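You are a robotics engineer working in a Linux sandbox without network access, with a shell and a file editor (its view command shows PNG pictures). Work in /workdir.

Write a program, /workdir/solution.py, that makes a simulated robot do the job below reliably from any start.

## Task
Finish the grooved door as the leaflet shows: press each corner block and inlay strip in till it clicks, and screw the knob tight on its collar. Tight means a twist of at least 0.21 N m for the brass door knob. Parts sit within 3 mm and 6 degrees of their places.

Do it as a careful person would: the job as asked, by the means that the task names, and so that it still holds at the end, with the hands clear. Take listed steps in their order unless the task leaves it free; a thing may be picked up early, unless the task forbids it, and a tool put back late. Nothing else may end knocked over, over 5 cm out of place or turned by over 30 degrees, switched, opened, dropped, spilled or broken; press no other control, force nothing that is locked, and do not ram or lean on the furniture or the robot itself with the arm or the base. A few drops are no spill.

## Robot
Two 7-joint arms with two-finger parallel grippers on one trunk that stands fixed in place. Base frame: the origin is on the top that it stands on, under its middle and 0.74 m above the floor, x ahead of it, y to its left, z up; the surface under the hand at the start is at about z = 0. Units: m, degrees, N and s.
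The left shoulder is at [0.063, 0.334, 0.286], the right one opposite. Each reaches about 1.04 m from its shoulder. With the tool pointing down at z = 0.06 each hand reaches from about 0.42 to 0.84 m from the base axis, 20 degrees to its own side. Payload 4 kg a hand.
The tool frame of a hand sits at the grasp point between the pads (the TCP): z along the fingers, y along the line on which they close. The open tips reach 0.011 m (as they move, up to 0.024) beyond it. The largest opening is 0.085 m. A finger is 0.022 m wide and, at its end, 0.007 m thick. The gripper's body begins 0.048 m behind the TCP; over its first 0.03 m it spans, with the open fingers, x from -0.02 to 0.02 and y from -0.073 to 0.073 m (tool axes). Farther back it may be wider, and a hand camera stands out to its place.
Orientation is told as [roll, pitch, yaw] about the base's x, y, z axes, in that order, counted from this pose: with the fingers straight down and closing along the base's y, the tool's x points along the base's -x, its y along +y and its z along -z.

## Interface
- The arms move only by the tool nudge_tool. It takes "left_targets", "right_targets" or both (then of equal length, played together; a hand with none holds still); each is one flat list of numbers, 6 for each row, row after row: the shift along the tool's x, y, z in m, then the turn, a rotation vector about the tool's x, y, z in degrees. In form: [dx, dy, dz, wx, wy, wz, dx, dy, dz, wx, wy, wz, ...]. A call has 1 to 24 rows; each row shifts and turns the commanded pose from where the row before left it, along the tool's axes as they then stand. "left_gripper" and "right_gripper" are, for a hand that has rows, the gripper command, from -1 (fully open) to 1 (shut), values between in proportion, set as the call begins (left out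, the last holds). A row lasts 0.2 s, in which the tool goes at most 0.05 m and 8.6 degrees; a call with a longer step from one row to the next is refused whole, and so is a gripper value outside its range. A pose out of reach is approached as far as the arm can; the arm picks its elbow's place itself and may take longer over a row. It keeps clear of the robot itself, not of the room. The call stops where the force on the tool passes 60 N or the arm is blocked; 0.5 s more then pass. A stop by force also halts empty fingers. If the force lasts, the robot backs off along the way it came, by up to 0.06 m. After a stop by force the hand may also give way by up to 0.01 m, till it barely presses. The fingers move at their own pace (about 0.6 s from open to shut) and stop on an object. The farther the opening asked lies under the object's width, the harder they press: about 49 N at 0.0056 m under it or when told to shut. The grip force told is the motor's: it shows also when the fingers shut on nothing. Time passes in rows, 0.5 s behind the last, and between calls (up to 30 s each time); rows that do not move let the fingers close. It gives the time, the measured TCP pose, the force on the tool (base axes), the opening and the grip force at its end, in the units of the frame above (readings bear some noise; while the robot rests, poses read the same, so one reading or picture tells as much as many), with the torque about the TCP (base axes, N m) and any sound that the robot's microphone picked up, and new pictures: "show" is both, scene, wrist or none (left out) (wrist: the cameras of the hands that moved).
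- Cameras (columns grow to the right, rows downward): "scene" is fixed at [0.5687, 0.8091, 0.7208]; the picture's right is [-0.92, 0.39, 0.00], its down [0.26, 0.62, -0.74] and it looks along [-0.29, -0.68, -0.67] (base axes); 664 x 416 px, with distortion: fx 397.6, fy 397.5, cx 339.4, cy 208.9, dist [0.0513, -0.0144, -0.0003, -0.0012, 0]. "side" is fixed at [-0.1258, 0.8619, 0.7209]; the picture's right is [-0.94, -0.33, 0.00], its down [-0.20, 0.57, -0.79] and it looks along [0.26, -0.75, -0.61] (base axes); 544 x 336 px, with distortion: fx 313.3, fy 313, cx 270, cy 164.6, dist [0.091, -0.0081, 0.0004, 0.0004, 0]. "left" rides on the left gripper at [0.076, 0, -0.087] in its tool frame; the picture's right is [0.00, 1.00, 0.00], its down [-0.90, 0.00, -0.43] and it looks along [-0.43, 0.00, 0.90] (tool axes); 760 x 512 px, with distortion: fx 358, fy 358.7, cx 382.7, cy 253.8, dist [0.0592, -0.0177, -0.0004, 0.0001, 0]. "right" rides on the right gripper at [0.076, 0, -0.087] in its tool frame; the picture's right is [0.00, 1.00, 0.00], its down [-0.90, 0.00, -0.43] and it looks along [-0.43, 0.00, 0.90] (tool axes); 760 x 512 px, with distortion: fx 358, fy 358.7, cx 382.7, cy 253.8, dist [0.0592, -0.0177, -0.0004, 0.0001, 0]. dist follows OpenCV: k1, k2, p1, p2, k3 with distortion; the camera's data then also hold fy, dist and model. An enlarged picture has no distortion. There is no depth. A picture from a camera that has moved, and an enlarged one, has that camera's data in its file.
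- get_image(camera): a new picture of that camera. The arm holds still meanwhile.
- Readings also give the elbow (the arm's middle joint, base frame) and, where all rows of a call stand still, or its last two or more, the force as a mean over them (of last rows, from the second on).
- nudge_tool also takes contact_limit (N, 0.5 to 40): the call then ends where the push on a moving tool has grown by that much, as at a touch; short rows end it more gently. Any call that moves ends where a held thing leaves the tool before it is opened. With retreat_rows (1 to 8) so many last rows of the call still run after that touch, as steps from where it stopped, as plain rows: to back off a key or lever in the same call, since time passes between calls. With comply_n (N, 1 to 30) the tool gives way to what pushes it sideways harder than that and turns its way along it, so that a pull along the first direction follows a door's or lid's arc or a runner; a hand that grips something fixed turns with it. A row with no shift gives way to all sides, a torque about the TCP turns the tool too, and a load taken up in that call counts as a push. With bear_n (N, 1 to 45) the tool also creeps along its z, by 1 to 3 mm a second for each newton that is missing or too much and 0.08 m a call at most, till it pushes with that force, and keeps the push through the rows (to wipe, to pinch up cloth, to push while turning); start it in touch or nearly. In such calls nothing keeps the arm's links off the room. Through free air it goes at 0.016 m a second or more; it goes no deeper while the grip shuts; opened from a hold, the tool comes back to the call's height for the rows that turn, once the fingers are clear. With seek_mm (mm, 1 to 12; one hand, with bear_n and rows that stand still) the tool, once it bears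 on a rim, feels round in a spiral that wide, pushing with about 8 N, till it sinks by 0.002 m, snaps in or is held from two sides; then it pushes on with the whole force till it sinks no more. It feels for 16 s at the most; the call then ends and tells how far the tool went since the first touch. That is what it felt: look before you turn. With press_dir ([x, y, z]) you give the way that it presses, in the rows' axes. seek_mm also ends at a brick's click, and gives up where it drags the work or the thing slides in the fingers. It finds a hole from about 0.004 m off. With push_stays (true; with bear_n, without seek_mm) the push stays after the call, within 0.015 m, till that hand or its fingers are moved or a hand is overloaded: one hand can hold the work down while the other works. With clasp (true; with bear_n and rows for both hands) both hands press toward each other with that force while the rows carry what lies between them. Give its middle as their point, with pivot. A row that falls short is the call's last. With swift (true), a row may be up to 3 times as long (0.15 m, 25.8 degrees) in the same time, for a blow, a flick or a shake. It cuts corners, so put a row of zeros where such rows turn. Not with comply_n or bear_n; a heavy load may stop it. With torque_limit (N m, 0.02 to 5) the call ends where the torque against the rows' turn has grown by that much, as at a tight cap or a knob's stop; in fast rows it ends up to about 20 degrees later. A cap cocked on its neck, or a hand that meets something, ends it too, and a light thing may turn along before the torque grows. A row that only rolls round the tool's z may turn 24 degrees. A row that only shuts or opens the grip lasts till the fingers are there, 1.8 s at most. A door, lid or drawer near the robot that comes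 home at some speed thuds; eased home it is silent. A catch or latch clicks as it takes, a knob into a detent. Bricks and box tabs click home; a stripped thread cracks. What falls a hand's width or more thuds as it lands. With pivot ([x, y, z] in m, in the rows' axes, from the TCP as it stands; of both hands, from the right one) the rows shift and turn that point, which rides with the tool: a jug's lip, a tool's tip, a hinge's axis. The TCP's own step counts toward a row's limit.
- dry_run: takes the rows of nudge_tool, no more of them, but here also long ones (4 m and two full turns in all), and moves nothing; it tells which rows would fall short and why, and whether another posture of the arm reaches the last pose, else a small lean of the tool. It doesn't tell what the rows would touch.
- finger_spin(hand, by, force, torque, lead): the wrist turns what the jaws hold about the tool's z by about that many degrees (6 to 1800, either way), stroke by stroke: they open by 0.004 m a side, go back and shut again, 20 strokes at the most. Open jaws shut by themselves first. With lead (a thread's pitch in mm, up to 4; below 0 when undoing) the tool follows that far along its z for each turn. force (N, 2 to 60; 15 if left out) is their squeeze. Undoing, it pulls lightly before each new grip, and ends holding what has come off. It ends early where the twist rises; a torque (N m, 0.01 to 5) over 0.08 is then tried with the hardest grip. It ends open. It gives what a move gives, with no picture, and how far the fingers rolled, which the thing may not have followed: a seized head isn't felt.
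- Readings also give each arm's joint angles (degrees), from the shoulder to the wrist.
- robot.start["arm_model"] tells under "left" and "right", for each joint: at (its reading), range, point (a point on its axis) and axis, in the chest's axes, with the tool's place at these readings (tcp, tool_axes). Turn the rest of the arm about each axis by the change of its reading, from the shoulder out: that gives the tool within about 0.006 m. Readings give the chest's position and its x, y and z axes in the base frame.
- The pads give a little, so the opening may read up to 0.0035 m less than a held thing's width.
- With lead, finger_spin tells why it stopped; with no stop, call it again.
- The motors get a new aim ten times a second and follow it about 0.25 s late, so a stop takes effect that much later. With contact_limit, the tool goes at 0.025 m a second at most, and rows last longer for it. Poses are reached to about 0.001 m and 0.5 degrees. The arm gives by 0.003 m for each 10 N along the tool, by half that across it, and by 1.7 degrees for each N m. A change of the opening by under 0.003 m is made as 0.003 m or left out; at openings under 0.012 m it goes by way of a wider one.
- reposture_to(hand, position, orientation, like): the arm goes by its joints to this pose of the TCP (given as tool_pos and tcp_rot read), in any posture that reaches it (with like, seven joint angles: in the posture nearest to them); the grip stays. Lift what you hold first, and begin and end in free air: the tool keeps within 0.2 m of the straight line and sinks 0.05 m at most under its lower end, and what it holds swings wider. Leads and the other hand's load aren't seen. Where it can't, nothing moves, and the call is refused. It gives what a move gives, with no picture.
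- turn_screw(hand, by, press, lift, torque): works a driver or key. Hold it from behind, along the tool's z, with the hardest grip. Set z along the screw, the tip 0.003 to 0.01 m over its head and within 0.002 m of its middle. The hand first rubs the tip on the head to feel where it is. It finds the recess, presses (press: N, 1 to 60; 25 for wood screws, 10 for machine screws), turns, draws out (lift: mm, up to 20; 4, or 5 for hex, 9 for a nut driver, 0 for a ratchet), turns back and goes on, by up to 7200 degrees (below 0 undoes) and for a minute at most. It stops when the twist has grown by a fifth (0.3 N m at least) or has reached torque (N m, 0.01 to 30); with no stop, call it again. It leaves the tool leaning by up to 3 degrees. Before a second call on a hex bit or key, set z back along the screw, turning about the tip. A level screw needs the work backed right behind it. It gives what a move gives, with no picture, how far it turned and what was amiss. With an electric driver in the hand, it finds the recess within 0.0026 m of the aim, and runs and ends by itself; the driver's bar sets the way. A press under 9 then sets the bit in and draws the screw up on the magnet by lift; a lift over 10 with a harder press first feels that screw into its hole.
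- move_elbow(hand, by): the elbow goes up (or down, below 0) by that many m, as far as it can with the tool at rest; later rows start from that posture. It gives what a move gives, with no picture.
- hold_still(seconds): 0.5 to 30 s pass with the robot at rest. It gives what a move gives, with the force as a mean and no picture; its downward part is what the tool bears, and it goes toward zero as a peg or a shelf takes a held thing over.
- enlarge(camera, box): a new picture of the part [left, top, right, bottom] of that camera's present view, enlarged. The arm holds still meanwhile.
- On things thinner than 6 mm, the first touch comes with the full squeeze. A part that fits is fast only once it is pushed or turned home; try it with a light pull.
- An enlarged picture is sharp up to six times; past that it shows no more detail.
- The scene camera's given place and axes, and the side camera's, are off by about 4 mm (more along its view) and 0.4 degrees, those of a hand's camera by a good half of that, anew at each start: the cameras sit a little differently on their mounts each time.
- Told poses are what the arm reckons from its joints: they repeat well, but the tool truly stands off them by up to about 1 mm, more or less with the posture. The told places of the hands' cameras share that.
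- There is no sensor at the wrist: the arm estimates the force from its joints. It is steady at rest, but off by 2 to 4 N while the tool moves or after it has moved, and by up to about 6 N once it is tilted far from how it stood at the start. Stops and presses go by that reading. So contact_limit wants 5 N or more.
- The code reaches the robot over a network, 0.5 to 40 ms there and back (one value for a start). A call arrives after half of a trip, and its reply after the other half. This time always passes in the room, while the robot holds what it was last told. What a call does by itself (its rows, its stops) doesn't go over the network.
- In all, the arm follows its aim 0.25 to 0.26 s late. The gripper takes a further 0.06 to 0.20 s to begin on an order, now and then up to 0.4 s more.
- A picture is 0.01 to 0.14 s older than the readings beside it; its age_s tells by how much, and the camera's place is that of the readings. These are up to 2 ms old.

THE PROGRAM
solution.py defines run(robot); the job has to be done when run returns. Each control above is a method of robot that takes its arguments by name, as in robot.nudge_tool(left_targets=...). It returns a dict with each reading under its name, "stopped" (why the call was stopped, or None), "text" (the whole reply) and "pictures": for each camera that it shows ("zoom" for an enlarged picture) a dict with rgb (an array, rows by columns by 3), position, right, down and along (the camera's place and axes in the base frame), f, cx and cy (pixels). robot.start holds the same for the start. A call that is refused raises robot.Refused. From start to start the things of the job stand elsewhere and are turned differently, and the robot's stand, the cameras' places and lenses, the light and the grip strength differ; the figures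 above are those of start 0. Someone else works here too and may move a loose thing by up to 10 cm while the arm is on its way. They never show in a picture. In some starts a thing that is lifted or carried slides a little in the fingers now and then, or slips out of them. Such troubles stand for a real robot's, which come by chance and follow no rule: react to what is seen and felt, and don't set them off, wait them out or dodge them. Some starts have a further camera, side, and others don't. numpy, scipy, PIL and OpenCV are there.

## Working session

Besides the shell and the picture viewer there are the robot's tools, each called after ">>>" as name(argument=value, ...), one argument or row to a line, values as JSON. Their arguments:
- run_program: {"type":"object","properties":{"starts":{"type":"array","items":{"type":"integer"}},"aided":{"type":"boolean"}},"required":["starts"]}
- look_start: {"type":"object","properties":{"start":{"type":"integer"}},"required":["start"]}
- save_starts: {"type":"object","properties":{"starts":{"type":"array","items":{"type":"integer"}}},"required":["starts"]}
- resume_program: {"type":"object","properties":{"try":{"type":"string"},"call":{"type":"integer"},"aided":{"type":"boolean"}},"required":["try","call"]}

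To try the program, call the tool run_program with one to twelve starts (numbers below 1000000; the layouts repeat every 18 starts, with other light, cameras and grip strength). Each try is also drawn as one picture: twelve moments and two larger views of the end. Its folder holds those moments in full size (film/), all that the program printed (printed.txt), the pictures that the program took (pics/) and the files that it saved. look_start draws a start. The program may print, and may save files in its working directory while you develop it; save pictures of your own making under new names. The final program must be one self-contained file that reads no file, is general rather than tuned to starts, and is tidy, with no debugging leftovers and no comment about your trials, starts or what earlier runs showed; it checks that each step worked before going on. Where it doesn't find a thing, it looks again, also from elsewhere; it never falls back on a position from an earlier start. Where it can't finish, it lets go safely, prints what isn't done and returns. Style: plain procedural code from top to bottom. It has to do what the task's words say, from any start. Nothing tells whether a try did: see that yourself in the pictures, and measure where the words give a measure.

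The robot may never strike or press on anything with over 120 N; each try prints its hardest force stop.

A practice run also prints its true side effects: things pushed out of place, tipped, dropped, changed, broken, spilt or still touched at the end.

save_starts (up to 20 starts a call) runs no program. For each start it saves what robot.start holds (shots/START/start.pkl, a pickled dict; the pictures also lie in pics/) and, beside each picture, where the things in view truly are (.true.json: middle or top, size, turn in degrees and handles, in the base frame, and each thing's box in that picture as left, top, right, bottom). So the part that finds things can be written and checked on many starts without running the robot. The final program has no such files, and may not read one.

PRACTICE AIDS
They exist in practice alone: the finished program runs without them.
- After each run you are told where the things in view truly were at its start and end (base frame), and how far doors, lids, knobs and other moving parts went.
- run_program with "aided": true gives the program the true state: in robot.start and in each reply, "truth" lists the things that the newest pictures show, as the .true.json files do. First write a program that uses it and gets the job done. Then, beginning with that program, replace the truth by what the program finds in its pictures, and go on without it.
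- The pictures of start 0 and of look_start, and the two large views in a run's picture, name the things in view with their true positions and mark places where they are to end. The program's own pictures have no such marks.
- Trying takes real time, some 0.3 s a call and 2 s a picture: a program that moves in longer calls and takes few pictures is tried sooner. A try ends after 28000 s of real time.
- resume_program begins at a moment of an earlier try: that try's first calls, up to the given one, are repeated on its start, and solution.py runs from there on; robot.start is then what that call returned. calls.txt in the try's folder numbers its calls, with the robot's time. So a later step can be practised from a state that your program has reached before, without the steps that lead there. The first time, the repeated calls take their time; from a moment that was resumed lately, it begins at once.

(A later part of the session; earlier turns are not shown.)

```bash
cd /workdir/dev/src && cat 40_motion.py 50_vision.py
```

```text
# ---------------------------------------------------------------- moving

def tool_pose(hand):
    pose = shift(*S.reading[hand + "_tool_pos"])
    pose[:3, :3] = Rotation.from_euler("xyz", S.reading[hand + "_tcp_rot"], degrees=True).as_matrix()
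    return pose @ DOWN


def joints_of(hand):
    return np.array(S.reading[hand + "_joint angles"], float)


def opening_of(hand):
    return float(np.clip(S.reading[hand + "_grip_width"], 0, WIDEST))


def force_on(hand):
    return np.array(S.reading[hand + "_force"], float)


def down_for(hand):
    """Straight down, in the tool's axes."""
    return (-tool_pose(hand)[2, :3]).tolist()


def command(control, **arguments):
    """Runs one of the robot's controls, keeps its readings and counts the snaps heard."""
    try:
        S.reading = getattr(S.robot, control)(**arguments)
    except S.robot.Refused as refusal:
        raise Trouble("%s was refused: %s" % (control, refusal))
    S.snaps += sum(line.count("snap") for line in S.reading["text"].splitlines() if line.startswith("heard"))
    return S.reading


def nudge(hand, rows, **options):
    """Plays rows of steps; tells whether a stop ended them."""
    for first in range(0, len(rows), 24):
        flat = [float(value) for row in rows[first:first + 24] for value in row]
        if command("nudge_tool", **{hand + "_targets": flat}, **options)["stopped"]:
            return True
    return False


def rows_through(hand, poses, stride=0.048):
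    """Rows that take the tool from where it is through the poses, in straight lines."""
    poses = [tool_pose(hand)] + poses_through(tool_pose(hand), poses, stride)
    return [step_between(a, b) for a, b in zip(poses, poses[1:])]


def is_at(hand, pose, distance, angle):
    error = step_between(tool_pose(hand), pose)
    return norm(error[:3]) <= distance and norm(error[3:]) <= angle


def move_through(hand, poses, stride=0.048, **options):
    """Straight moves that must not be stopped."""
    if nudge(hand, rows_through(hand, poses, stride), **options):
        raise Trouble("the %s hand was stopped: %s" % (hand, S.reading["stopped"]))


def move(hand, pose, stride=0.03, **options):
    move_through(hand, [pose], stride, **options)


def move_exactly(hand, pose, distance=0.0007, angle=0.4):
    for _ in range(4):
        if is_at(hand, pose, distance, angle):
            return
        move(hand, pose)
    if not is_at(hand, pose, 0.004, 2):
        raise Trouble("the %s hand did not get to its place" % hand)


def rise(hand, height):
    """Lifts the tool straight up, also when it was pressing."""
    goal = shift(0, 0, height) @ tool_pose(hand)
    move(hand, goal, 0.015)
    if goal[2, 3] - tool_pose(hand)[2, 3] > 0.004:
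        move(hand, goal)


def has_lost_load(hand):
    return bool(S.load[hand]) and opening_of(hand) < S.load[hand].width - 0.006


def check_load(hand):
    if has_lost_load(hand):
        raise Trouble("the %s slipped out of the fingers" % S.load[hand].kind)


def back_off():
    """After a mishap: notes what the hands still hold, and draws them away from whatever they are at."""
    command("hold_still", seconds=1)
    for hand in HANDS:
        if has_lost_load(hand):
            S.load[hand], S.lost_at = None, tool_pose(hand)[:3, 3]
        elif S.load[hand]:
            S.load[hand].mishaps += 1
    for hand in sorted(HANDS, key=lambda hand: bool(S.load[hand])):
        if tool_pose(hand)[2, 3] < 0.075:
            nudge(hand, rows_through(hand, [shift(0, 0, 0.045) @ tool_pose(hand)], 0.015))
        elif not S.load[hand] and norm(tool_pose(hand)[:3, 3] - tool_pose(OTHER[hand])[:3, 3]) < 0.2:
            nudge(hand, [np.array([0, 0, -0.015, 0, 0, 0])] * 3)


def set_opening(hand, opening):
    """Opens or shuts the fingers, and waits until they rest."""
    for _ in range(3):
        before = opening_of(hand)
        if abs(before - opening) < 0.0012:
            return
        nudge(hand, [np.zeros(6)], **{hand + "_gripper": float(np.clip(1 - 2 * opening / WIDEST, -1, 1))})
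        if abs(opening_of(hand) - before) < 0.0003:
            return


def poses_along(hand, route):
    """Tool poses, a row apart, along straight lines in the joints."""
    poses = []
    for start, end in zip(route, route[1:]):
        fine = forward(hand, np.linspace(start, end, 13))[1]
        steps = np.array([step_between(a, b) for a, b in zip(fine, fine[1:])])
        count = int(np.ceil(12 * max(norm(steps[:, :3], axis=1).max() / 0.044, norm(steps[:, 3:], axis=1).max() / 7.8)))
        poses += list(forward(hand, np.linspace(start, end, max(count, 1) + 1))[1][1:])
    return poses


def take_posture(hand, joints):
    """Moves an arm by its joints, or by rows along the same way if the robot declines that."""
    pose = forward(hand, joints)[1][0]
    angles = Rotation.from_matrix((pose @ DOWN)[:3, :3]).as_euler("xyz", degrees=True)
    try:
        command("reposture_to", hand=hand, position=pose[:3, 3].tolist(), orientation=angles.tolist(), like=joints.tolist())
    except Trouble:
        move_through(hand, poses_along(hand, [joints_of(hand), joints]))
    if S.reading["stopped"]:
        raise Trouble("the %s hand was stopped: %s" % (hand, S.reading["stopped"]))


def travel(posture):
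    """Takes an arm through free air to a posture: by rows where they lead it well, else by its joints."""
    hand = posture.hand
    route = [joints_of(hand)] + plan_route(hand, posture.joints)
    poses = poses_along(hand, route)
    postures = follow(hand, route[0], poses + poses_through(poses[-1], posture.poses))
    way, work = postures[:len(poses)], postures[len(poses):]
    low, high = S.arms[hand].limits.T
    if ((postures > np.minimum(low, route[0] - 1)) & (postures < np.maximum(high, route[0] + 1))).all() \
            and np.abs(way[-1] - posture.joints).max() < 60 and passage_check(hand, posture.joints)(way) \
            and clearance(hand, work).min() > min(posture.gap, 0.02) - 0.003:
        move_through(hand, poses)
    else:
        for start, end in zip(route, route[1:]):
            for joints in joint_line(start, end, 60)[1:]:
                take_posture(hand, joints)
    move_exactly(hand, posture.poses[0], 0.004, 2)


def find_parking(hand):
    """A posture well out to the arm's own side."""
    outwards = 1 if hand == "left" else -1
    for bearing, height in product((60, 45, 30, 15, 0, -15), (0.2, 0.34)):
        pose = shift(*S.arms[hand].points[0, :2], height) @ turn(Z, outwards * bearing) @ shift(0.3) @ turn(Z, 180) @ DOWN
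        joints = inverse(hand, pose)[len(SWIVELS) // 2]
        centres, radii = spheres(hand, joints, finger_spheres(WIDEST))
        if np.isfinite(joints).all() and (distance_to(tall_things(), centres[0]) - radii).min() > 0.03:
            return SimpleNamespace(hand=hand, joints=joints, poses=[pose], gap=0.03)
    return SimpleNamespace(hand=hand, joints=joints_of(hand), poses=[tool_pose(hand)], gap=0.0)


def is_parked(hand):
    return is_at(hand, S.parking[hand].poses[0], 0.02, 10)


def park(hand):
    if not is_parked(hand):
        travel(S.parking[hand])


def go_alone(posture):
    """Takes an arm to a posture, with the other one out of its way."""
    park(OTHER[posture.hand])
    travel(posture)


# ---------------------------------------------------------------- pictures and fitting shapes to them

CELL = 0.002


def make_view(picture, hand=None):
    """A picture with its camera's pose, ready for measuring."""
    camera = np.eye(4)
    camera[:3] = np.column_stack([picture[key] for key in ("right", "down", "along", "position")])
    camera[:3, :3] = Rotation.from_matrix(camera[:3, :3]).as_matrix()
    rgb = np.asarray(picture["rgb"], np.float32)
    view = SimpleNamespace(rgb=rgb, tone=cv2.GaussianBlur(np.log(rgb + 30), (0, 0), 0.8), camera=camera, hand=hand,
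                           focal=np.array([picture["f"], picture.get("fy", picture["f"])]),
                           centre=np.array([picture["cx"], picture["cy"]]) - 0.5,
                           distortion=np.array(picture.get("dist", np.zeros(5)), float))
    if hand:
        view.tool = tool_pose(hand)
        view.camera = view.tool @ S.mount[hand]
        own = arm_solids(hand)
        view.blockers = own[:2] + own[4:] + arm_solids(OTHER[hand]) + MAST
    else:
        view.blockers = arm_solids("left") + arm_solids("right") + MAST
    view.eye = view.camera[:3, 3]
    return view


def project(view, points):
    """Pixels and depths of points."""
    local = (points - view.eye) @ view.camera[:3, :3]
    depth = np.maximum(local[..., 2], 1e-3)
    x, y = np.clip(local[..., 0] / depth, -2, 2), np.clip(local[..., 1] / depth, -2, 2)
    k1, k2, p1, p2, _ = view.distortion
    r2 = np.minimum(x * x + y * y, 2.5)
    radial = 1 + k1 * r2 + k2 * r2 * r2
    bent = np.stack([x * radial + 2 * p1 * x * y + p2 * (r2 + 2 * x * x),
                     y * radial + 2 * p2 * x * y + p1 * (r2 + 2 * y * y)], -1)
    return bent * view.focal + view.centre, depth


def in_picture(view, pixels, border=3):
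    return ((pixels > border) & (pixels < np.array(view.rgb.shape[1::-1]) - 1 - border)).all(-1)


def sample(image, pixels):
    flat = pixels.reshape(len(pixels), -1, 2).astype(np.float32)
    values = cv2.remap(image, flat, None, cv2.INTER_LINEAR, borderMode=cv2.BORDER_REPLICATE)
    return values.reshape(pixels.shape[:-1] + image.shape[2:])


def visible_edges(shape, pose, view, blockers):
    """Points and directions of the shape's edges that the view can show."""
    eye = place(inv(pose), view.eye)
    sight = eye - shape.points
    front, next_front = (shape.faces * sight).sum(1) > 0, (shape.next_faces * sight).sum(1) > 0
    points = place(pose, shape.points)
    keep = np.where(shape.smooth, front != next_front, front | next_front) & in_picture(view, project(view, points)[0])
    keep[keep] = ~hidden(shape.solids, shape.points[keep], eye, -5e-5)
    keep[keep] = ~hidden(blockers, points[keep], view.eye, 3e-4)
    return points[keep], shape.tangents[keep] @ pose[:3, :3].T


def nearby_edges(view, points, tangents, reach, count=6):
    """Searches across each model edge for edges in the picture.

    Gives the direction of the search in space, the offsets and strengths of what was found, and a pixel's size.
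    """
    pixels, depth = project(view, points)
    along = project(view, points + 1e-4 * tangents)[0] - pixels
    along /= norm(along, axis=1, keepdims=True) + 1e-12
    across = along[:, ::-1] * [-1, 1]
    pixel_size = depth / view.focal[0]
    span = int(np.clip(reach / np.median(pixel_size), 4, 70))
    grid = (pixels[:, None, None] + np.arange(-span, span + 1)[:, None, None] * across[:, None, None]
            + np.array([-3, -1.5, 0, 1.5, 3])[:, None] * along[:, None, None])
    tones = sample(view.tone, grid)
    profile = tones.mean(2)
    slope = norm(profile[:, 2:] - profile[:, :-2], axis=-1) / 2
    slant = norm(tones[:, 1:-1, -1] - tones[:, 1:-1, 0], axis=-1) / 6
    before, peak, after = slope[:, :-2], slope[:, 1:-1], slope[:, 2:]
    sharpness = np.where((peak > before) & (peak >= after), np.maximum(peak - slant[:, 1:-1], 0), 0)
    offsets = np.arange(2 - span, span - 1) + np.clip((before - after) / (2 * (before - 2 * peak + after) - 1e-9), -1, 1)
    best = np.argsort(-sharpness, 1)[:, :count]
    pad = ((0, 0), (0, count - best.shape[1]))
    sharpness = np.pad(np.take_along_axis(sharpness, best, 1), pad)
    offsets = np.pad(np.take_along_axis(offsets, best, 1), pad) * pixel_size[:, None]
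    slope_of_ray = (((pixels - view.centre) / view.focal) * across).sum(1)
    direction = np.c_[across, -slope_of_ray] @ view.camera[:3, :3].T
    return direction, offsets, sharpness ** 2 / (sharpness ** 2 + 0.018 ** 2), pixel_size


def fit(shape, pose, views, spread, blurs, axes=None, blockers=()):
    """Moves a shape until its edges lie on edges in the views.

    spread holds the first guess's uncertainty in shifts along and turns about the axes; blurs are the stages'
    tolerances, from coarse to fine. The result tells the pose, which share of the visible edges was found, and a
    score that grows with what was found and falls with what was missed.
    """
    axes = np.eye(3) if axes is None else axes[:3, :3]
    spread = np.maximum(np.r_[spread[:3], np.radians(spread[3:])], 1e-7)
    total = np.zeros(6)
    random = np.random.default_rng(0)
    for blur in blurs:
        middle = place(pose, shape.middle)
        found = []
        for view in views:
            points, tangents = visible_edges(shape, pose, view, view.blockers + list(blockers))
            if len(points):
                direction, *rest = nearby_edges(view, points, tangents, 5 * blur)
                found.append((np.c_[direction @ axes, np.cross(points - middle, direction) @ axes], *rest))
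        if sum(len(each[0]) for each in found) < 8:
            return SimpleNamespace(pose=pose, share=0.0, score=0.0, count=0)
        lever, offsets, strength, pixel_size = (np.concatenate(each) for each in zip(*found))
        width = np.maximum(blur, 0.7 * pixel_size)[:, None]

        def closeness(expected):
            return strength * np.exp(-0.5 * ((offsets - expected[..., None]) / width) ** 2)

        trials = random.normal(size=(150, 6)) * np.minimum(spread, 2 * blur / (np.abs(lever).max(0) + 1e-9))
        trials[0] = 0
        merit = closeness(trials @ lever.T).max(-1).sum(1) - (((trials + total) / spread) ** 2).sum(1)
        step = trials[merit.argmax()]
        for _ in range(5):
            weights = closeness(lever @ step) ** 2
            aim = (weights * offsets).sum(1) / (weights.sum(1) + 1e-9)
            trust = np.sqrt(weights.max(1)) / width[:, 0] ** 2
            step = np.linalg.solve(lever.T @ (lever * trust[:, None]) + np.diag(2 / spread ** 2),
                                   lever.T @ (trust * aim) - 2 * total / spread ** 2)
        total += step
        pose = shift(*(middle + axes @ step[:3])) @ turn(axes @ np.degrees(step[3:]), 1.0) @ shift(*-middle) @ pose
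    support = closeness(lever @ step).max(-1)
    return SimpleNamespace(pose=pose, share=support.mean(), score=(support - 0.3).sum(), count=len(support))


def best_fit(shape, guesses, *arguments):
    return max((fit(shape, guess, *arguments) for guess in guesses), key=lambda result: result.score)


def slope_map(views, area, height, colour):
    """Which way a colour grows across a level area, as the views show it together; views from above count most."""
    xs, ys = (np.arange(low, high, CELL) for low, high in area)
    points = np.stack(np.broadcast_arrays(xs[None], ys[:, None], height), -1)
    coarse = points[::4, ::4]
    slopes, weights = np.zeros((len(ys), len(xs), 2), np.float32), np.full((len(ys), len(xs), 1), 0.002, np.float32)
    for view in views:
        valid = in_picture(view, project(view, coarse)[0], 6)
        valid[valid] = ~hidden(view.blockers + S.leaflet, coarse[valid], view.eye, 0.002)
        if valid.any():
            steepness = (view.eye[2] - height) / norm(view.eye - coarse, axis=-1)
            weight = (cv2.erode(valid.astype(np.uint8), np.ones((2, 2))) * steepness ** 8).repeat(4, 0).repeat(4, 1)
            plan = cv2.GaussianBlur(sample(view.tone @ np.float32(colour), project(view, points)[0]), (0, 0), 0.9)
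            slope = np.stack(np.gradient(plan)[::-1], -1)
            weight = weight[:len(ys), :len(xs), None]
            slopes += weight * slope / np.sqrt((slope ** 2).sum(-1, keepdims=True) + 0.03 ** 2)
            weights += weight
    return slopes / weights


def match_outline(views, area, height, colour, size, yaws, count=1):
    """The places in an area where a rectangle (two sizes) or a disc (one) stands out by its colour, the best first."""
    if len(size) == 1:
        sides = [(normal, [normal * size[0] / 2]) for normal in lathe((0, 1), sides=16)]
    else:
        sides = [(sign * normal, (sign * normal / 2 + np.outer(np.linspace(-0.4, 0.4, samples), along)) * [*size, 0])
                 for sign in (-1, 1) for normal, along, samples in
                 ((X, Y, 3 + int(size[1] / 0.015)), (Y, X, 3 + int(size[0] / 0.015)))]
    slopes = slope_map(views, area, height, colour)
    rows, columns = slopes.shape[:2]
    reach = int(norm(size) / 2 / CELL) + 2
    slope_x, slope_y = (np.pad(slopes[..., k], reach) for k in (0, 1))
    best, best_yaw = np.full((rows, columns), -1, np.float32), np.zeros((rows, columns))
    for yaw in yaws:
        response, turned = np.zeros_like(best), turn(Z, yaw)
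        for normal, points in sides:
            inwards = -place(turned, normal) / len(points) / len(sides)
            rise = cv2.addWeighted(slope_x, inwards[0], slope_y, inwards[1], 0)
            for column, row, _ in np.round(place(turned, points) / CELL).astype(int) + reach:
                response += rise[row:row + rows, column:column + columns]
        best_yaw[response > best] = yaw
        best = np.maximum(best, response)
    matches = []
    for _ in range(count):
        row, column = np.unravel_index(best.argmax(), best.shape)
        pose = shift(area[0][0] + column * CELL, area[1][0] + row * CELL) @ turn(Z, best_yaw[row, column])
        matches.append(SimpleNamespace(pose=pose, height=height, response=float(best[row, column])))
        ends = place(pose, np.outer([-0.5, 0.5], X) * (size[0] - size[-1]))[:, :2] - [area[0][0], area[1][0]]
        cv2.line(best, *np.round(ends / CELL).astype(int).tolist(), -1.0, int(1.3 * size[-1] / CELL))
    return matches
```

```bash
cd /workdir/dev/src && cat 52_finding.py 55_looking.py
```

```text
# ---------------------------------------------------------------- finding things in pictures

# Mixes of the red, green and blue tones that make a material stand out.
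BRASS, SILVER, STEEL, BLUISH = (0.9, 0.5, -1), (-0.3, 0, 1.2), (-1.2, 0, 0.2), (-3, 0, 3)
DARK, LAMINATE = (-0.3, -0.4, -0.3), (1.5, -1.5, 0)

# How the parts look from above: the kind, the height of its outline on the table, its colour, size and turns.
OUTLINES = [("block", 0.012, BRASS, (0.025, 0.025), np.arange(0, 90, 10)),
            ("knob", 0.022, BRASS, (0.031,), [0]),
            ("collar", 0.006, STEEL, (0.035,), [0]),
            ("collar", 0.007, BLUISH, (0.035,), [0]),
            ("long strip", 0.011, SILVER, (0.215, 0.014), np.arange(0, 180, 2.5)),
            ("short strip", 0.011, SILVER, (0.111, 0.014), np.arange(0, 180, 4)),
            ("brass strip", 0.011, BRASS, (0.150, 0.014), np.arange(0, 180, 3))]

# How well an outline has to match to be worth a close look, to be taken for a part, and to leave no doubt.
FAINT, LIKELY, SURE = 0.45, 0.68, 0.8


def tipped(degrees, directions):
    return [turn(Z, direction) @ turn(X, degrees) for direction in directions]


# The ways in which a part can lie: first the usual ones, then the rare ones.
QUARTERS = np.arange(0, 360, 90)
STRIP_RESTS = ([turn(X, roll) for roll in (0, 90, -90, 180)], [turn(X, roll) for roll in (30, -30, 60, -60, 135, -135)])
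RESTS = {"block": ([np.eye(4), turn(X, 180)] + tipped(37, QUARTERS),
                   tipped(90, QUARTERS) + tipped(65, QUARTERS) + tipped(135, QUARTERS) + tipped(37, QUARTERS + 45)
                   + [turn(Z, -45) @ pose @ turn(Z, 45) for pose in tipped(30, QUARTERS)]),
         "knob": ([np.eye(4), turn(X, 180)], tipped(90, range(0, 360, 30)) + tipped(60, range(0, 360, 45))),
         "collar": ([np.eye(4)], tipped(25, range(0, 360, 60)) + tipped(50, range(0, 360, 60))),
         **{kind: STRIP_RESTS for kind in STRIP_LENGTH}}


def middle_of(part):
    return place(part.pose, SHAPES[part.kind].middle)


def spine_of(part):
    """Points along the middle of a part."""
    along = np.outer(np.linspace(-0.5, 0.5, 21), X) * STRIP_LENGTH.get(part.kind, 0)
    return place(part.pose, SHAPES[part.kind].middle + along)


def overlap(part, other):
    return min(distance_to(solids_of([a]), spine_of(b)[1:-1]).min() for a, b in ((part, other), (other, part))) < 0.002


def still_needed(kind):
    return sum(each == kind for each, _ in SEATS[S.done:])


def ground_under(point):
    """The height of the table, a board or the door at a place."""
    low = np.array([[point[0], point[1], 0.001]])
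    if distance_to(moved(S.door, [DOOR_SLAB]), low)[0] < 0:
        return DOOR_TOP
    return BOARD_TOP if distance_to(board_solids(), low)[0] < 0 else 0.0


def resting_poses(kind, seen, yaw, rests, eye):
    """Poses in which a part would lie on the ground, or stand in a slot, and show at the point seen from the eye."""
    shape, ground, poses = SHAPES[kind], ground_under(seen), []
    for rest in rests:
        axes = turn(Z, yaw) @ rest
        heights = place(axes, shape.corners)[:, 2]
        feet = [ground]
        if ground > 0 and rest[2, 2] > 0.99 and kind not in ("knob", "collar"):
            feet = [ground - TENON] + feet * (kind == "block")
        for foot in feet:
            spot = seen + (eye - seen) * (foot + 0.75 * np.ptp(heights) - seen[2]) / (eye[2] - seen[2])
            poses.append(shift(*(spot - place(axes, shape.middle))[:2], foot - heights.min()) @ axes)
    return poses


def find_parts(views, area):
    """Roughly where the views show loose parts in an area, and hunches of where else some might lie.

    Places at which a close look found nothing count for less.
    """
    candidates = []
    for (kind, height, colour, size, yaws), lift in product(OUTLINES, (0, 0.012)):
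        for match in match_outline(views, area, height + lift, colour, size, yaws, 7) if still_needed(kind) else ():
            seen, yaw = match.pose[:3, 3] + (height + lift) * Z, heading(match.pose[:3, 0])
            eye = min((view.eye for view in views), key=lambda eye: norm(eye - seen))
            pose = resting_poses(kind, seen, yaw, [np.eye(4)], eye)[0]
            merit = match.response + 0.9 * max(0, size[0] - 0.111) - 0.04 * (lift > 0 and ground_under(seen) == 0)
            part = SimpleNamespace(kind=kind, pose=pose, seen=seen, yaw=yaw, merit=merit, failures=0)
            part.merit -= 0.15 * sum(other.kind == kind and overlap(part, other) for other in S.not_there)
            candidates.append(part)
    parts, hunches = [], []
    for part in sorted(candidates, key=lambda part: -part.merit):
        rivals = [other for other in hunches if other.kind == part.kind]
        if part.merit > FAINT and not any(overlap(part, other) for other in parts + seated_parts() + rivals):
            if part.merit > LIKELY and sum(other.kind == part.kind for other in parts) < still_needed(part.kind):
                parts.append(part)
            elif len(rivals) < 3:
                hunches.append(part)
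    return parts, hunches


def recognise(kind, part, views):
    """Fits a kind of part to close views of a roughly known one, trying the ways in which it can lie."""
    blockers = moved(S.door, [DOOR_SLAB]) + board_solids() + S.leaflet
    best = SimpleNamespace(score=-np.inf)
    for rests, freedom in zip(RESTS[kind], (0.1, 1.0)):
        spread = [0.006, 0.004, 0.003 * freedom, 12 * freedom, 12 * freedom, 3 if kind in STRIP_LENGTH else 12]
        result = best_fit(SHAPES[kind], resting_poses(kind, part.seen, part.yaw, rests, views[0].eye), views, spread,
                          [0.002, 0.001, 0.0005, 0.00025], turn(Z, part.yaw), blockers)
        if result.score > best.score + 6:
            best = result
        if best.share > 0.7:
            break
    return best


def table_area():
    corners = place(S.door, box(TABLE_X, TABLE_Y, [0]))
    return np.column_stack([corners.min(0) + 0.01, corners.max(0) - 0.01])[:2]


def find_boards(views):
    """The two boards, one beyond each end of the door."""
    xs, (low, high) = table_area()
    found = {}
    for (kind, shape), (end, ys) in product(BOARDS.items(), enumerate([(low, S.door[1, 3] - 0.19), (S.door[1, 3] + 0.19, high)])):
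        match, = match_outline(views, (xs, ys), BOARD_TOP, DARK, np.ptp(shape.corners, axis=0)[:2],
                               heading(S.door[:3, 0]) + np.arange(-16, 17, 2))
        nearest = sorted(views, key=lambda view: norm(view.eye - match.pose[:3, 3]))[:4]
        best = match
        for offsets in (np.outer(np.arange(-0.024, 0.025, 0.008), Y), np.outer(np.arange(-0.008, 0.009, 0.004), X)):
            best = best_fit(shape, [best.pose @ shift(*offset) for offset in offsets], nearest,
                            [0.004, 0.004, 0, 0, 0, 1.5], [0.0015, 0.0007])
        found[kind, end] = best
        found[kind, end].kind = kind
    pairs = [[found[kind, end] for kind, end in zip(BOARDS, ends)] for ends in ((0, 1), (1, 0))]
    return [board for board in max(pairs, key=lambda pair: pair[0].share + pair[1].share) if board.share > 0.3]


def find_door(views):
    """The door's pose, or None."""
    match, = match_outline(views, ((-0.1, 0.75), (-0.65, 0.65)), DOOR_TOP, LAMINATE, (0.216, 0.38), np.arange(-30, 31, 2))
    result = fit(DOOR, match.pose, views, [0.006, 0.006, 0, 0, 0, 2], [0.003, 0.002, 0.001])
    return result.pose if match.response > 0.22 and match.response + result.share > 0.7 else None


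def find_leaflet(views, guess=None):
    """The leaflet's pose, close to a guess or anywhere behind the door, found by its white margin; or None."""
    guess, (depth, width, angle) = (S.door @ shift(0.195), (0.085, 0.2, 12)) if guess is None else (guess, (0.025, 0.035, 2))
    poses = [guess @ turn(Z, yaw) for yaw in range(-angle, angle + 1, 2)]
    places = box(np.arange(-depth, depth, 0.005), np.arange(-width, width, 0.008), [0]) @ guess[:3, :3].T
    rim = LEAFLET.points[::4]
    inwards = np.cross(LEAFLET.tangents[::4], np.cross(*np.diff(LEAFLET_FACE[:3], axis=0)))
    inwards *= 0.005 / norm(inwards, axis=1, keepdims=True)
    merit = np.zeros((len(poses), len(places))) - 0.3 * norm(places, axis=1)
    for view, (index, pose) in product(views, enumerate(poses)):
        inner, outer = (project(view, place(pose, rim + side * inwards) + places[:, None])[0] for side in (1, -1))
        contrast = (sample(view.tone, inner) - sample(view.tone, outer)).min(-1)
        merit[index] += (np.tanh(np.maximum(contrast, 0) / 0.3) * in_picture(view, inner) * in_picture(view, outer)).mean(1)
    index, spot = np.unravel_index(merit.argmax(), merit.shape)
    result = fit(LEAFLET, shift(*places[spot]) @ poses[index], views, [0.004, 0.006, 0, 0, 0, 1.5], [0.002, 0.001])
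    sides = fit(LEAFLET_SIDES, result.pose, views, [0] * 6, [0.001])
    return result.pose if result.share > 0.3 and sides.share * sides.count > 10 else None
# ---------------------------------------------------------------- looking

def lens_at(hand, pose):
    """What a hand's camera would see with the tool at a pose."""
    camera = pose @ S.mount[hand]
    return SimpleNamespace(**{**vars(S.lens[hand]), "camera": camera, "eye": camera[:3, 3]})


def look(hand, points=None, margin=0.015):
    """A picture from a hand's camera; enlarged round the points if any are given."""
    if points is not None:
        lens = lens_at(hand, tool_pose(hand))
        pixels, depth = project(lens, points)
        size = np.array(lens.rgb.shape[1::-1], float)
        border = margin * lens.focal[0] / np.median(depth)
        low, high = np.clip(pixels.min(0) - border, 0, size), np.clip(pixels.max(0) + border, 0, size)
        half = size / 2 * max(((high - low) / size).max(), 0.2)
        if half[0] < 0.4 * size[0]:
            middle = np.clip((low + high) / 2, half, size - half)
            corners = [int(value) for value in np.r_[middle - half, middle + half]]
            return make_view(S.robot.enlarge(camera=hand, box=corners)["pictures"]["zoom"], hand)
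    return make_view(S.robot.get_image(camera=hand)["pictures"][hand], hand)


def corners_of(part):
    return place(part.pose, SHAPES[part.kind].corners)


def calibrate_camera(hand):
    """Finds where the camera really sits on the hand from how it sees the open fingers."""
    a, tip = opening_of(hand) / 2, tip_depth(opening_of(hand))
    outline = [(side * x, z) for side in (-1, 1) for x, z in ((0.0109, tip - 0.0372), (0.0109, tip - 0.0021), (0.0088, tip))]
    pads = make_shape(*[np.array([(x, side * y, z) for x, z in outline for y in ys])
                        for side in (-1, 1) for ys in ((a, a + 0.0015), (a + 0.0015, a + 0.0066))])
    view = look(hand)
    view.blockers = []
    result = best_fit(pads, [view.tool @ shift(0, 0, z) for z in (-0.004, 0, 0.004)], [view],
                      [0.003] * 3 + [0.01] * 3, [0.002, 0.001, 5e-4, 2e-4, 1e-4], view.tool)
    if result.share > 0.45:
        S.mount[hand] = inv(result.pose) @ view.camera


def camera_pose(hand, eye, yaw, pitch):
    """The tool pose that puts the camera at the eye; the pitch tips the camera's view back towards straight down."""
    axes = turn(Z, yaw) @ turn(Y, pitch) @ DOWN
    return shift(*(eye - place(axes, S.mount[hand][:3, 3]))) @ axes


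def reach_cost(hand, point):
    """Prefers the nearer arm, and the one that is at work already."""
    return 2 * norm((point - S.arms[hand].points[0])[:2]) + 0.3 * (not is_parked(OTHER[hand]))


def look_at(target, distance, yaws):
    """Brings the camera of an empty hand to where it sees the target from that far, turned to one of the yaws."""
    choices = []
    for hand, (rank, yaw), (slant, pitch) in product(HANDS, enumerate(yaws), ((20, 0), (15, 20), (35, 0), (0, 15))):
        eye = target + place(turn(Z, yaw) @ turn(Y, -slant), [0, 0, distance])
        if S.load[hand] or hidden(S.leaflet + MAST + trunks(), target[None] + 0.01 * Z, eye, 0.005)[0]:
            continue
        posture = best_posture(hand, [camera_pose(hand, eye, yaw, pitch)], finger_spheres(opening_of(hand)), TRAVEL_FLOOR)
        if posture:
            posture.cost += 0.15 * (rank // 2) + 0.02 * abs(slant - 20) + reach_cost(hand, target)
            choices.append(posture)
    if not choices:
        raise Trouble("no camera can get a view of the place")
    go_alone(cheapest(choices))
    return cheapest(choices).hand


def table_cells():
    xs, ys = (np.arange(low + 0.04, high - 0.03, 0.025) for low, high in (TABLE_X, TABLE_Y))
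    cells = place(S.door, box(xs, ys, [0.01]))
    return cells[distance_to(S.leaflet + MAST + trunks(), cells) > 0.015]


def cells_seen(lens, cells, blockers):
    seen = in_picture(lens, project(lens, cells)[0], 25) & (norm(cells - lens.eye, axis=1) < 1.3 * lens.eye[2])
    seen[seen] = ~hidden(blockers + S.leaflet, cells[seen], lens.eye, 0.005)
    return seen


def look_over(cells, weights, height):
    """Pictures from above that together show the cells, as far as their weights make it worth while."""
    fingers = [solid(piece) for piece in finger_pieces(WIDEST)]
    choices = []
    for _ in range(200):
        eye = cells[S.random.choice(len(cells), p=weights / weights.sum())] + [*S.random.normal(0, 0.04, 2), height]
        hand = "left" if eye[1] + S.random.normal(0, 0.04) > S.door[1, 3] / 2 else "right"
        pose = camera_pose(hand, eye, S.random.uniform(0, 360), S.random.choice([5, 15]))
        posture = best_posture(hand, [pose], finger_spheres(WIDEST), TRAVEL_FLOOR)
        if posture and posture.cost < 2.5 and not S.load[hand]:
            posture.seen = cells_seen(lens_at(hand, pose), cells, moved(pose, fingers) + MAST + trunks())
            choices.append(posture)
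    plan, wanted = [], weights.copy()
    while choices and len(plan) < 12:
        posture = max(choices, key=lambda choice: wanted @ choice.seen / (4 + choice.cost))
        if wanted @ posture.seen < 0.015 * weights.sum():
            break
        plan.append(posture)
        wanted[posture.seen] *= 0.05
    views = []
    for posture in sorted(plan, key=lambda posture: (is_parked(posture.hand), posture.hand, posture.joints[6])):
        try:
            go_alone(posture)
            set_opening(posture.hand, WIDEST)
            if S.mount[posture.hand] is CAMERA_MOUNT:
                calibrate_camera(posture.hand)
            views.append(look(posture.hand))
        except Trouble:
            back_off()
    return views


def locate_door(start):
    """Finds the door in the first pictures, or else from higher up; gives the views used."""
    views = [make_view(picture, name if name in HANDS else None) for name, picture in start["pictures"].items()]
    for attempt in range(4):
        S.door = find_door(views)
        if S.door is not None:
            return views
        hand = HANDS[attempt % 2]
        move(hand, shift(-0.06, 0, max(0.0, 0.4 - tool_pose(hand)[2, 3])) @ tool_pose(hand))
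        views += [look(hand), make_view(S.robot.get_image(camera="scene")["pictures"]["scene"])]
    raise Trouble("the door was not found")


def locate_leaflet(views, margin):
    """Finds the leaflet, or finds it better, and notes the room that it takes; tells whether the views show it."""
    pose = find_leaflet(views, S.leaflet_pose)
    if pose is not None:
        S.leaflet_pose, S.leaflet = pose, moved(pose, [LEAFLET_BODY - [0, 0, 0, margin]])
    return pose is not None


def survey():
    """Looks over the table until the leaflet, the boards and all parts that are still needed are found."""
    views = []
    for attempt in range(3):
        cells = table_cells()
        weights = 0.1 ** (sum(cells_seen(view, cells, view.blockers).astype(float) for view in views) + np.zeros(len(cells)))
        if S.leaflet_pose is not None:
            weights[cdist(cells, place(S.leaflet_pose, LEAFLET_FACE[:2])).min(1) < 0.08] *= 8
        views += look_over(cells, weights, 0.4 - 0.05 * attempt)
        if not views:
            continue
        S.door = fit(DOOR, S.door, views, [0.008, 0.008, 0, 0, 0, 1.5], [0.004, 0.002, 0.001]).pose
        has_leaflet = locate_leaflet(views, 0.001)
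        S.boards = find_boards(views)
        S.loose, S.hunches = find_parts(views, table_area())
        if has_leaflet and len(S.boards) == len(BOARDS) and len(S.loose) + S.done == len(SEATS):
            return


def search_near(point):
    """Looks anew at the loose parts round a place."""
    cells = table_cells()
    cells = cells[norm((cells - point)[:, :2], axis=1) < 0.16]
    views = look_over(cells, np.ones(len(cells)), 0.33) if len(cells) else []
    if views:
        table = table_area()
        found, S.hunches = find_parts(views, np.clip(point[:2, None] + [-0.26, 0.26], table[:, :1], table[:, 1:]))
        kept = [part for part in S.loose if norm((middle_of(part) - point)[:2]) > 0.14
                and not any(overlap(part, other) for other in found)]
        S.loose = found + kept
        S.hunches = [part for part in S.hunches if not any(overlap(part, other) for other in kept)]


def examine(part):
    """Takes a close look at a roughly known part; tells whether it is there, and then notes just how it lies."""
    turns = (90, 270, 60, 240, 120, 300, 30, 210, 150, 330, 0, 180) if part.kind in STRIP_LENGTH else range(0, 360, 45)
    hand = look_at(middle_of(part), 0.21, part.yaw + np.array(turns))
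    view = look(hand, corners_of(part), 0.025)
    kinds = ("block", "knob") if part.kind in ("block", "knob") else (part.kind,)
    results = {kind: recognise(kind, part, [view]) for kind in kinds}
    kind = max(kinds, key=lambda kind: results[kind].score)
    found = SimpleNamespace(kind=kind, pose=results[kind].pose)
    if results[kind].share < 0.5 or any(overlap(found, other) for other in seated_parts()):
        return False
    part.kind, part.pose, part.view, part.seen, part.merit = kind, found.pose, view, middle_of(found), 1.0
    return True


def find(kind, near):
    """The loose part of a kind that lies nearest to a place, closely examined."""
    surveyed = False
    for _ in range(12):
        if S.lost_at is not None:
            point, S.lost_at = S.lost_at, None
            search_near(point)
        known = sorted((part for part in S.loose if part.kind == kind), key=lambda part: norm(middle_of(part) - near) + part.failures)
        part = next(iter(known + [part for part in S.hunches if part.kind == kind]), None)
        if part is None and surveyed:
            break
        if part is None:
            survey()
            surveyed = True
            continue
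        part.failures += 1
        is_there = examine(part)
        S.loose, S.hunches = ([other for other in parts if other is not part] for parts in (S.loose, S.hunches))
        if is_there:
            S.loose = [part] + [other for other in S.loose if norm(middle_of(other) - middle_of(part)) > 0.008]
            if part.kind == kind:
                return part
        else:
            S.not_there.append(part)
            S.lost_at = middle_of(part) if part.merit > SURE else None
    raise Trouble("no %s was found" % kind)
```

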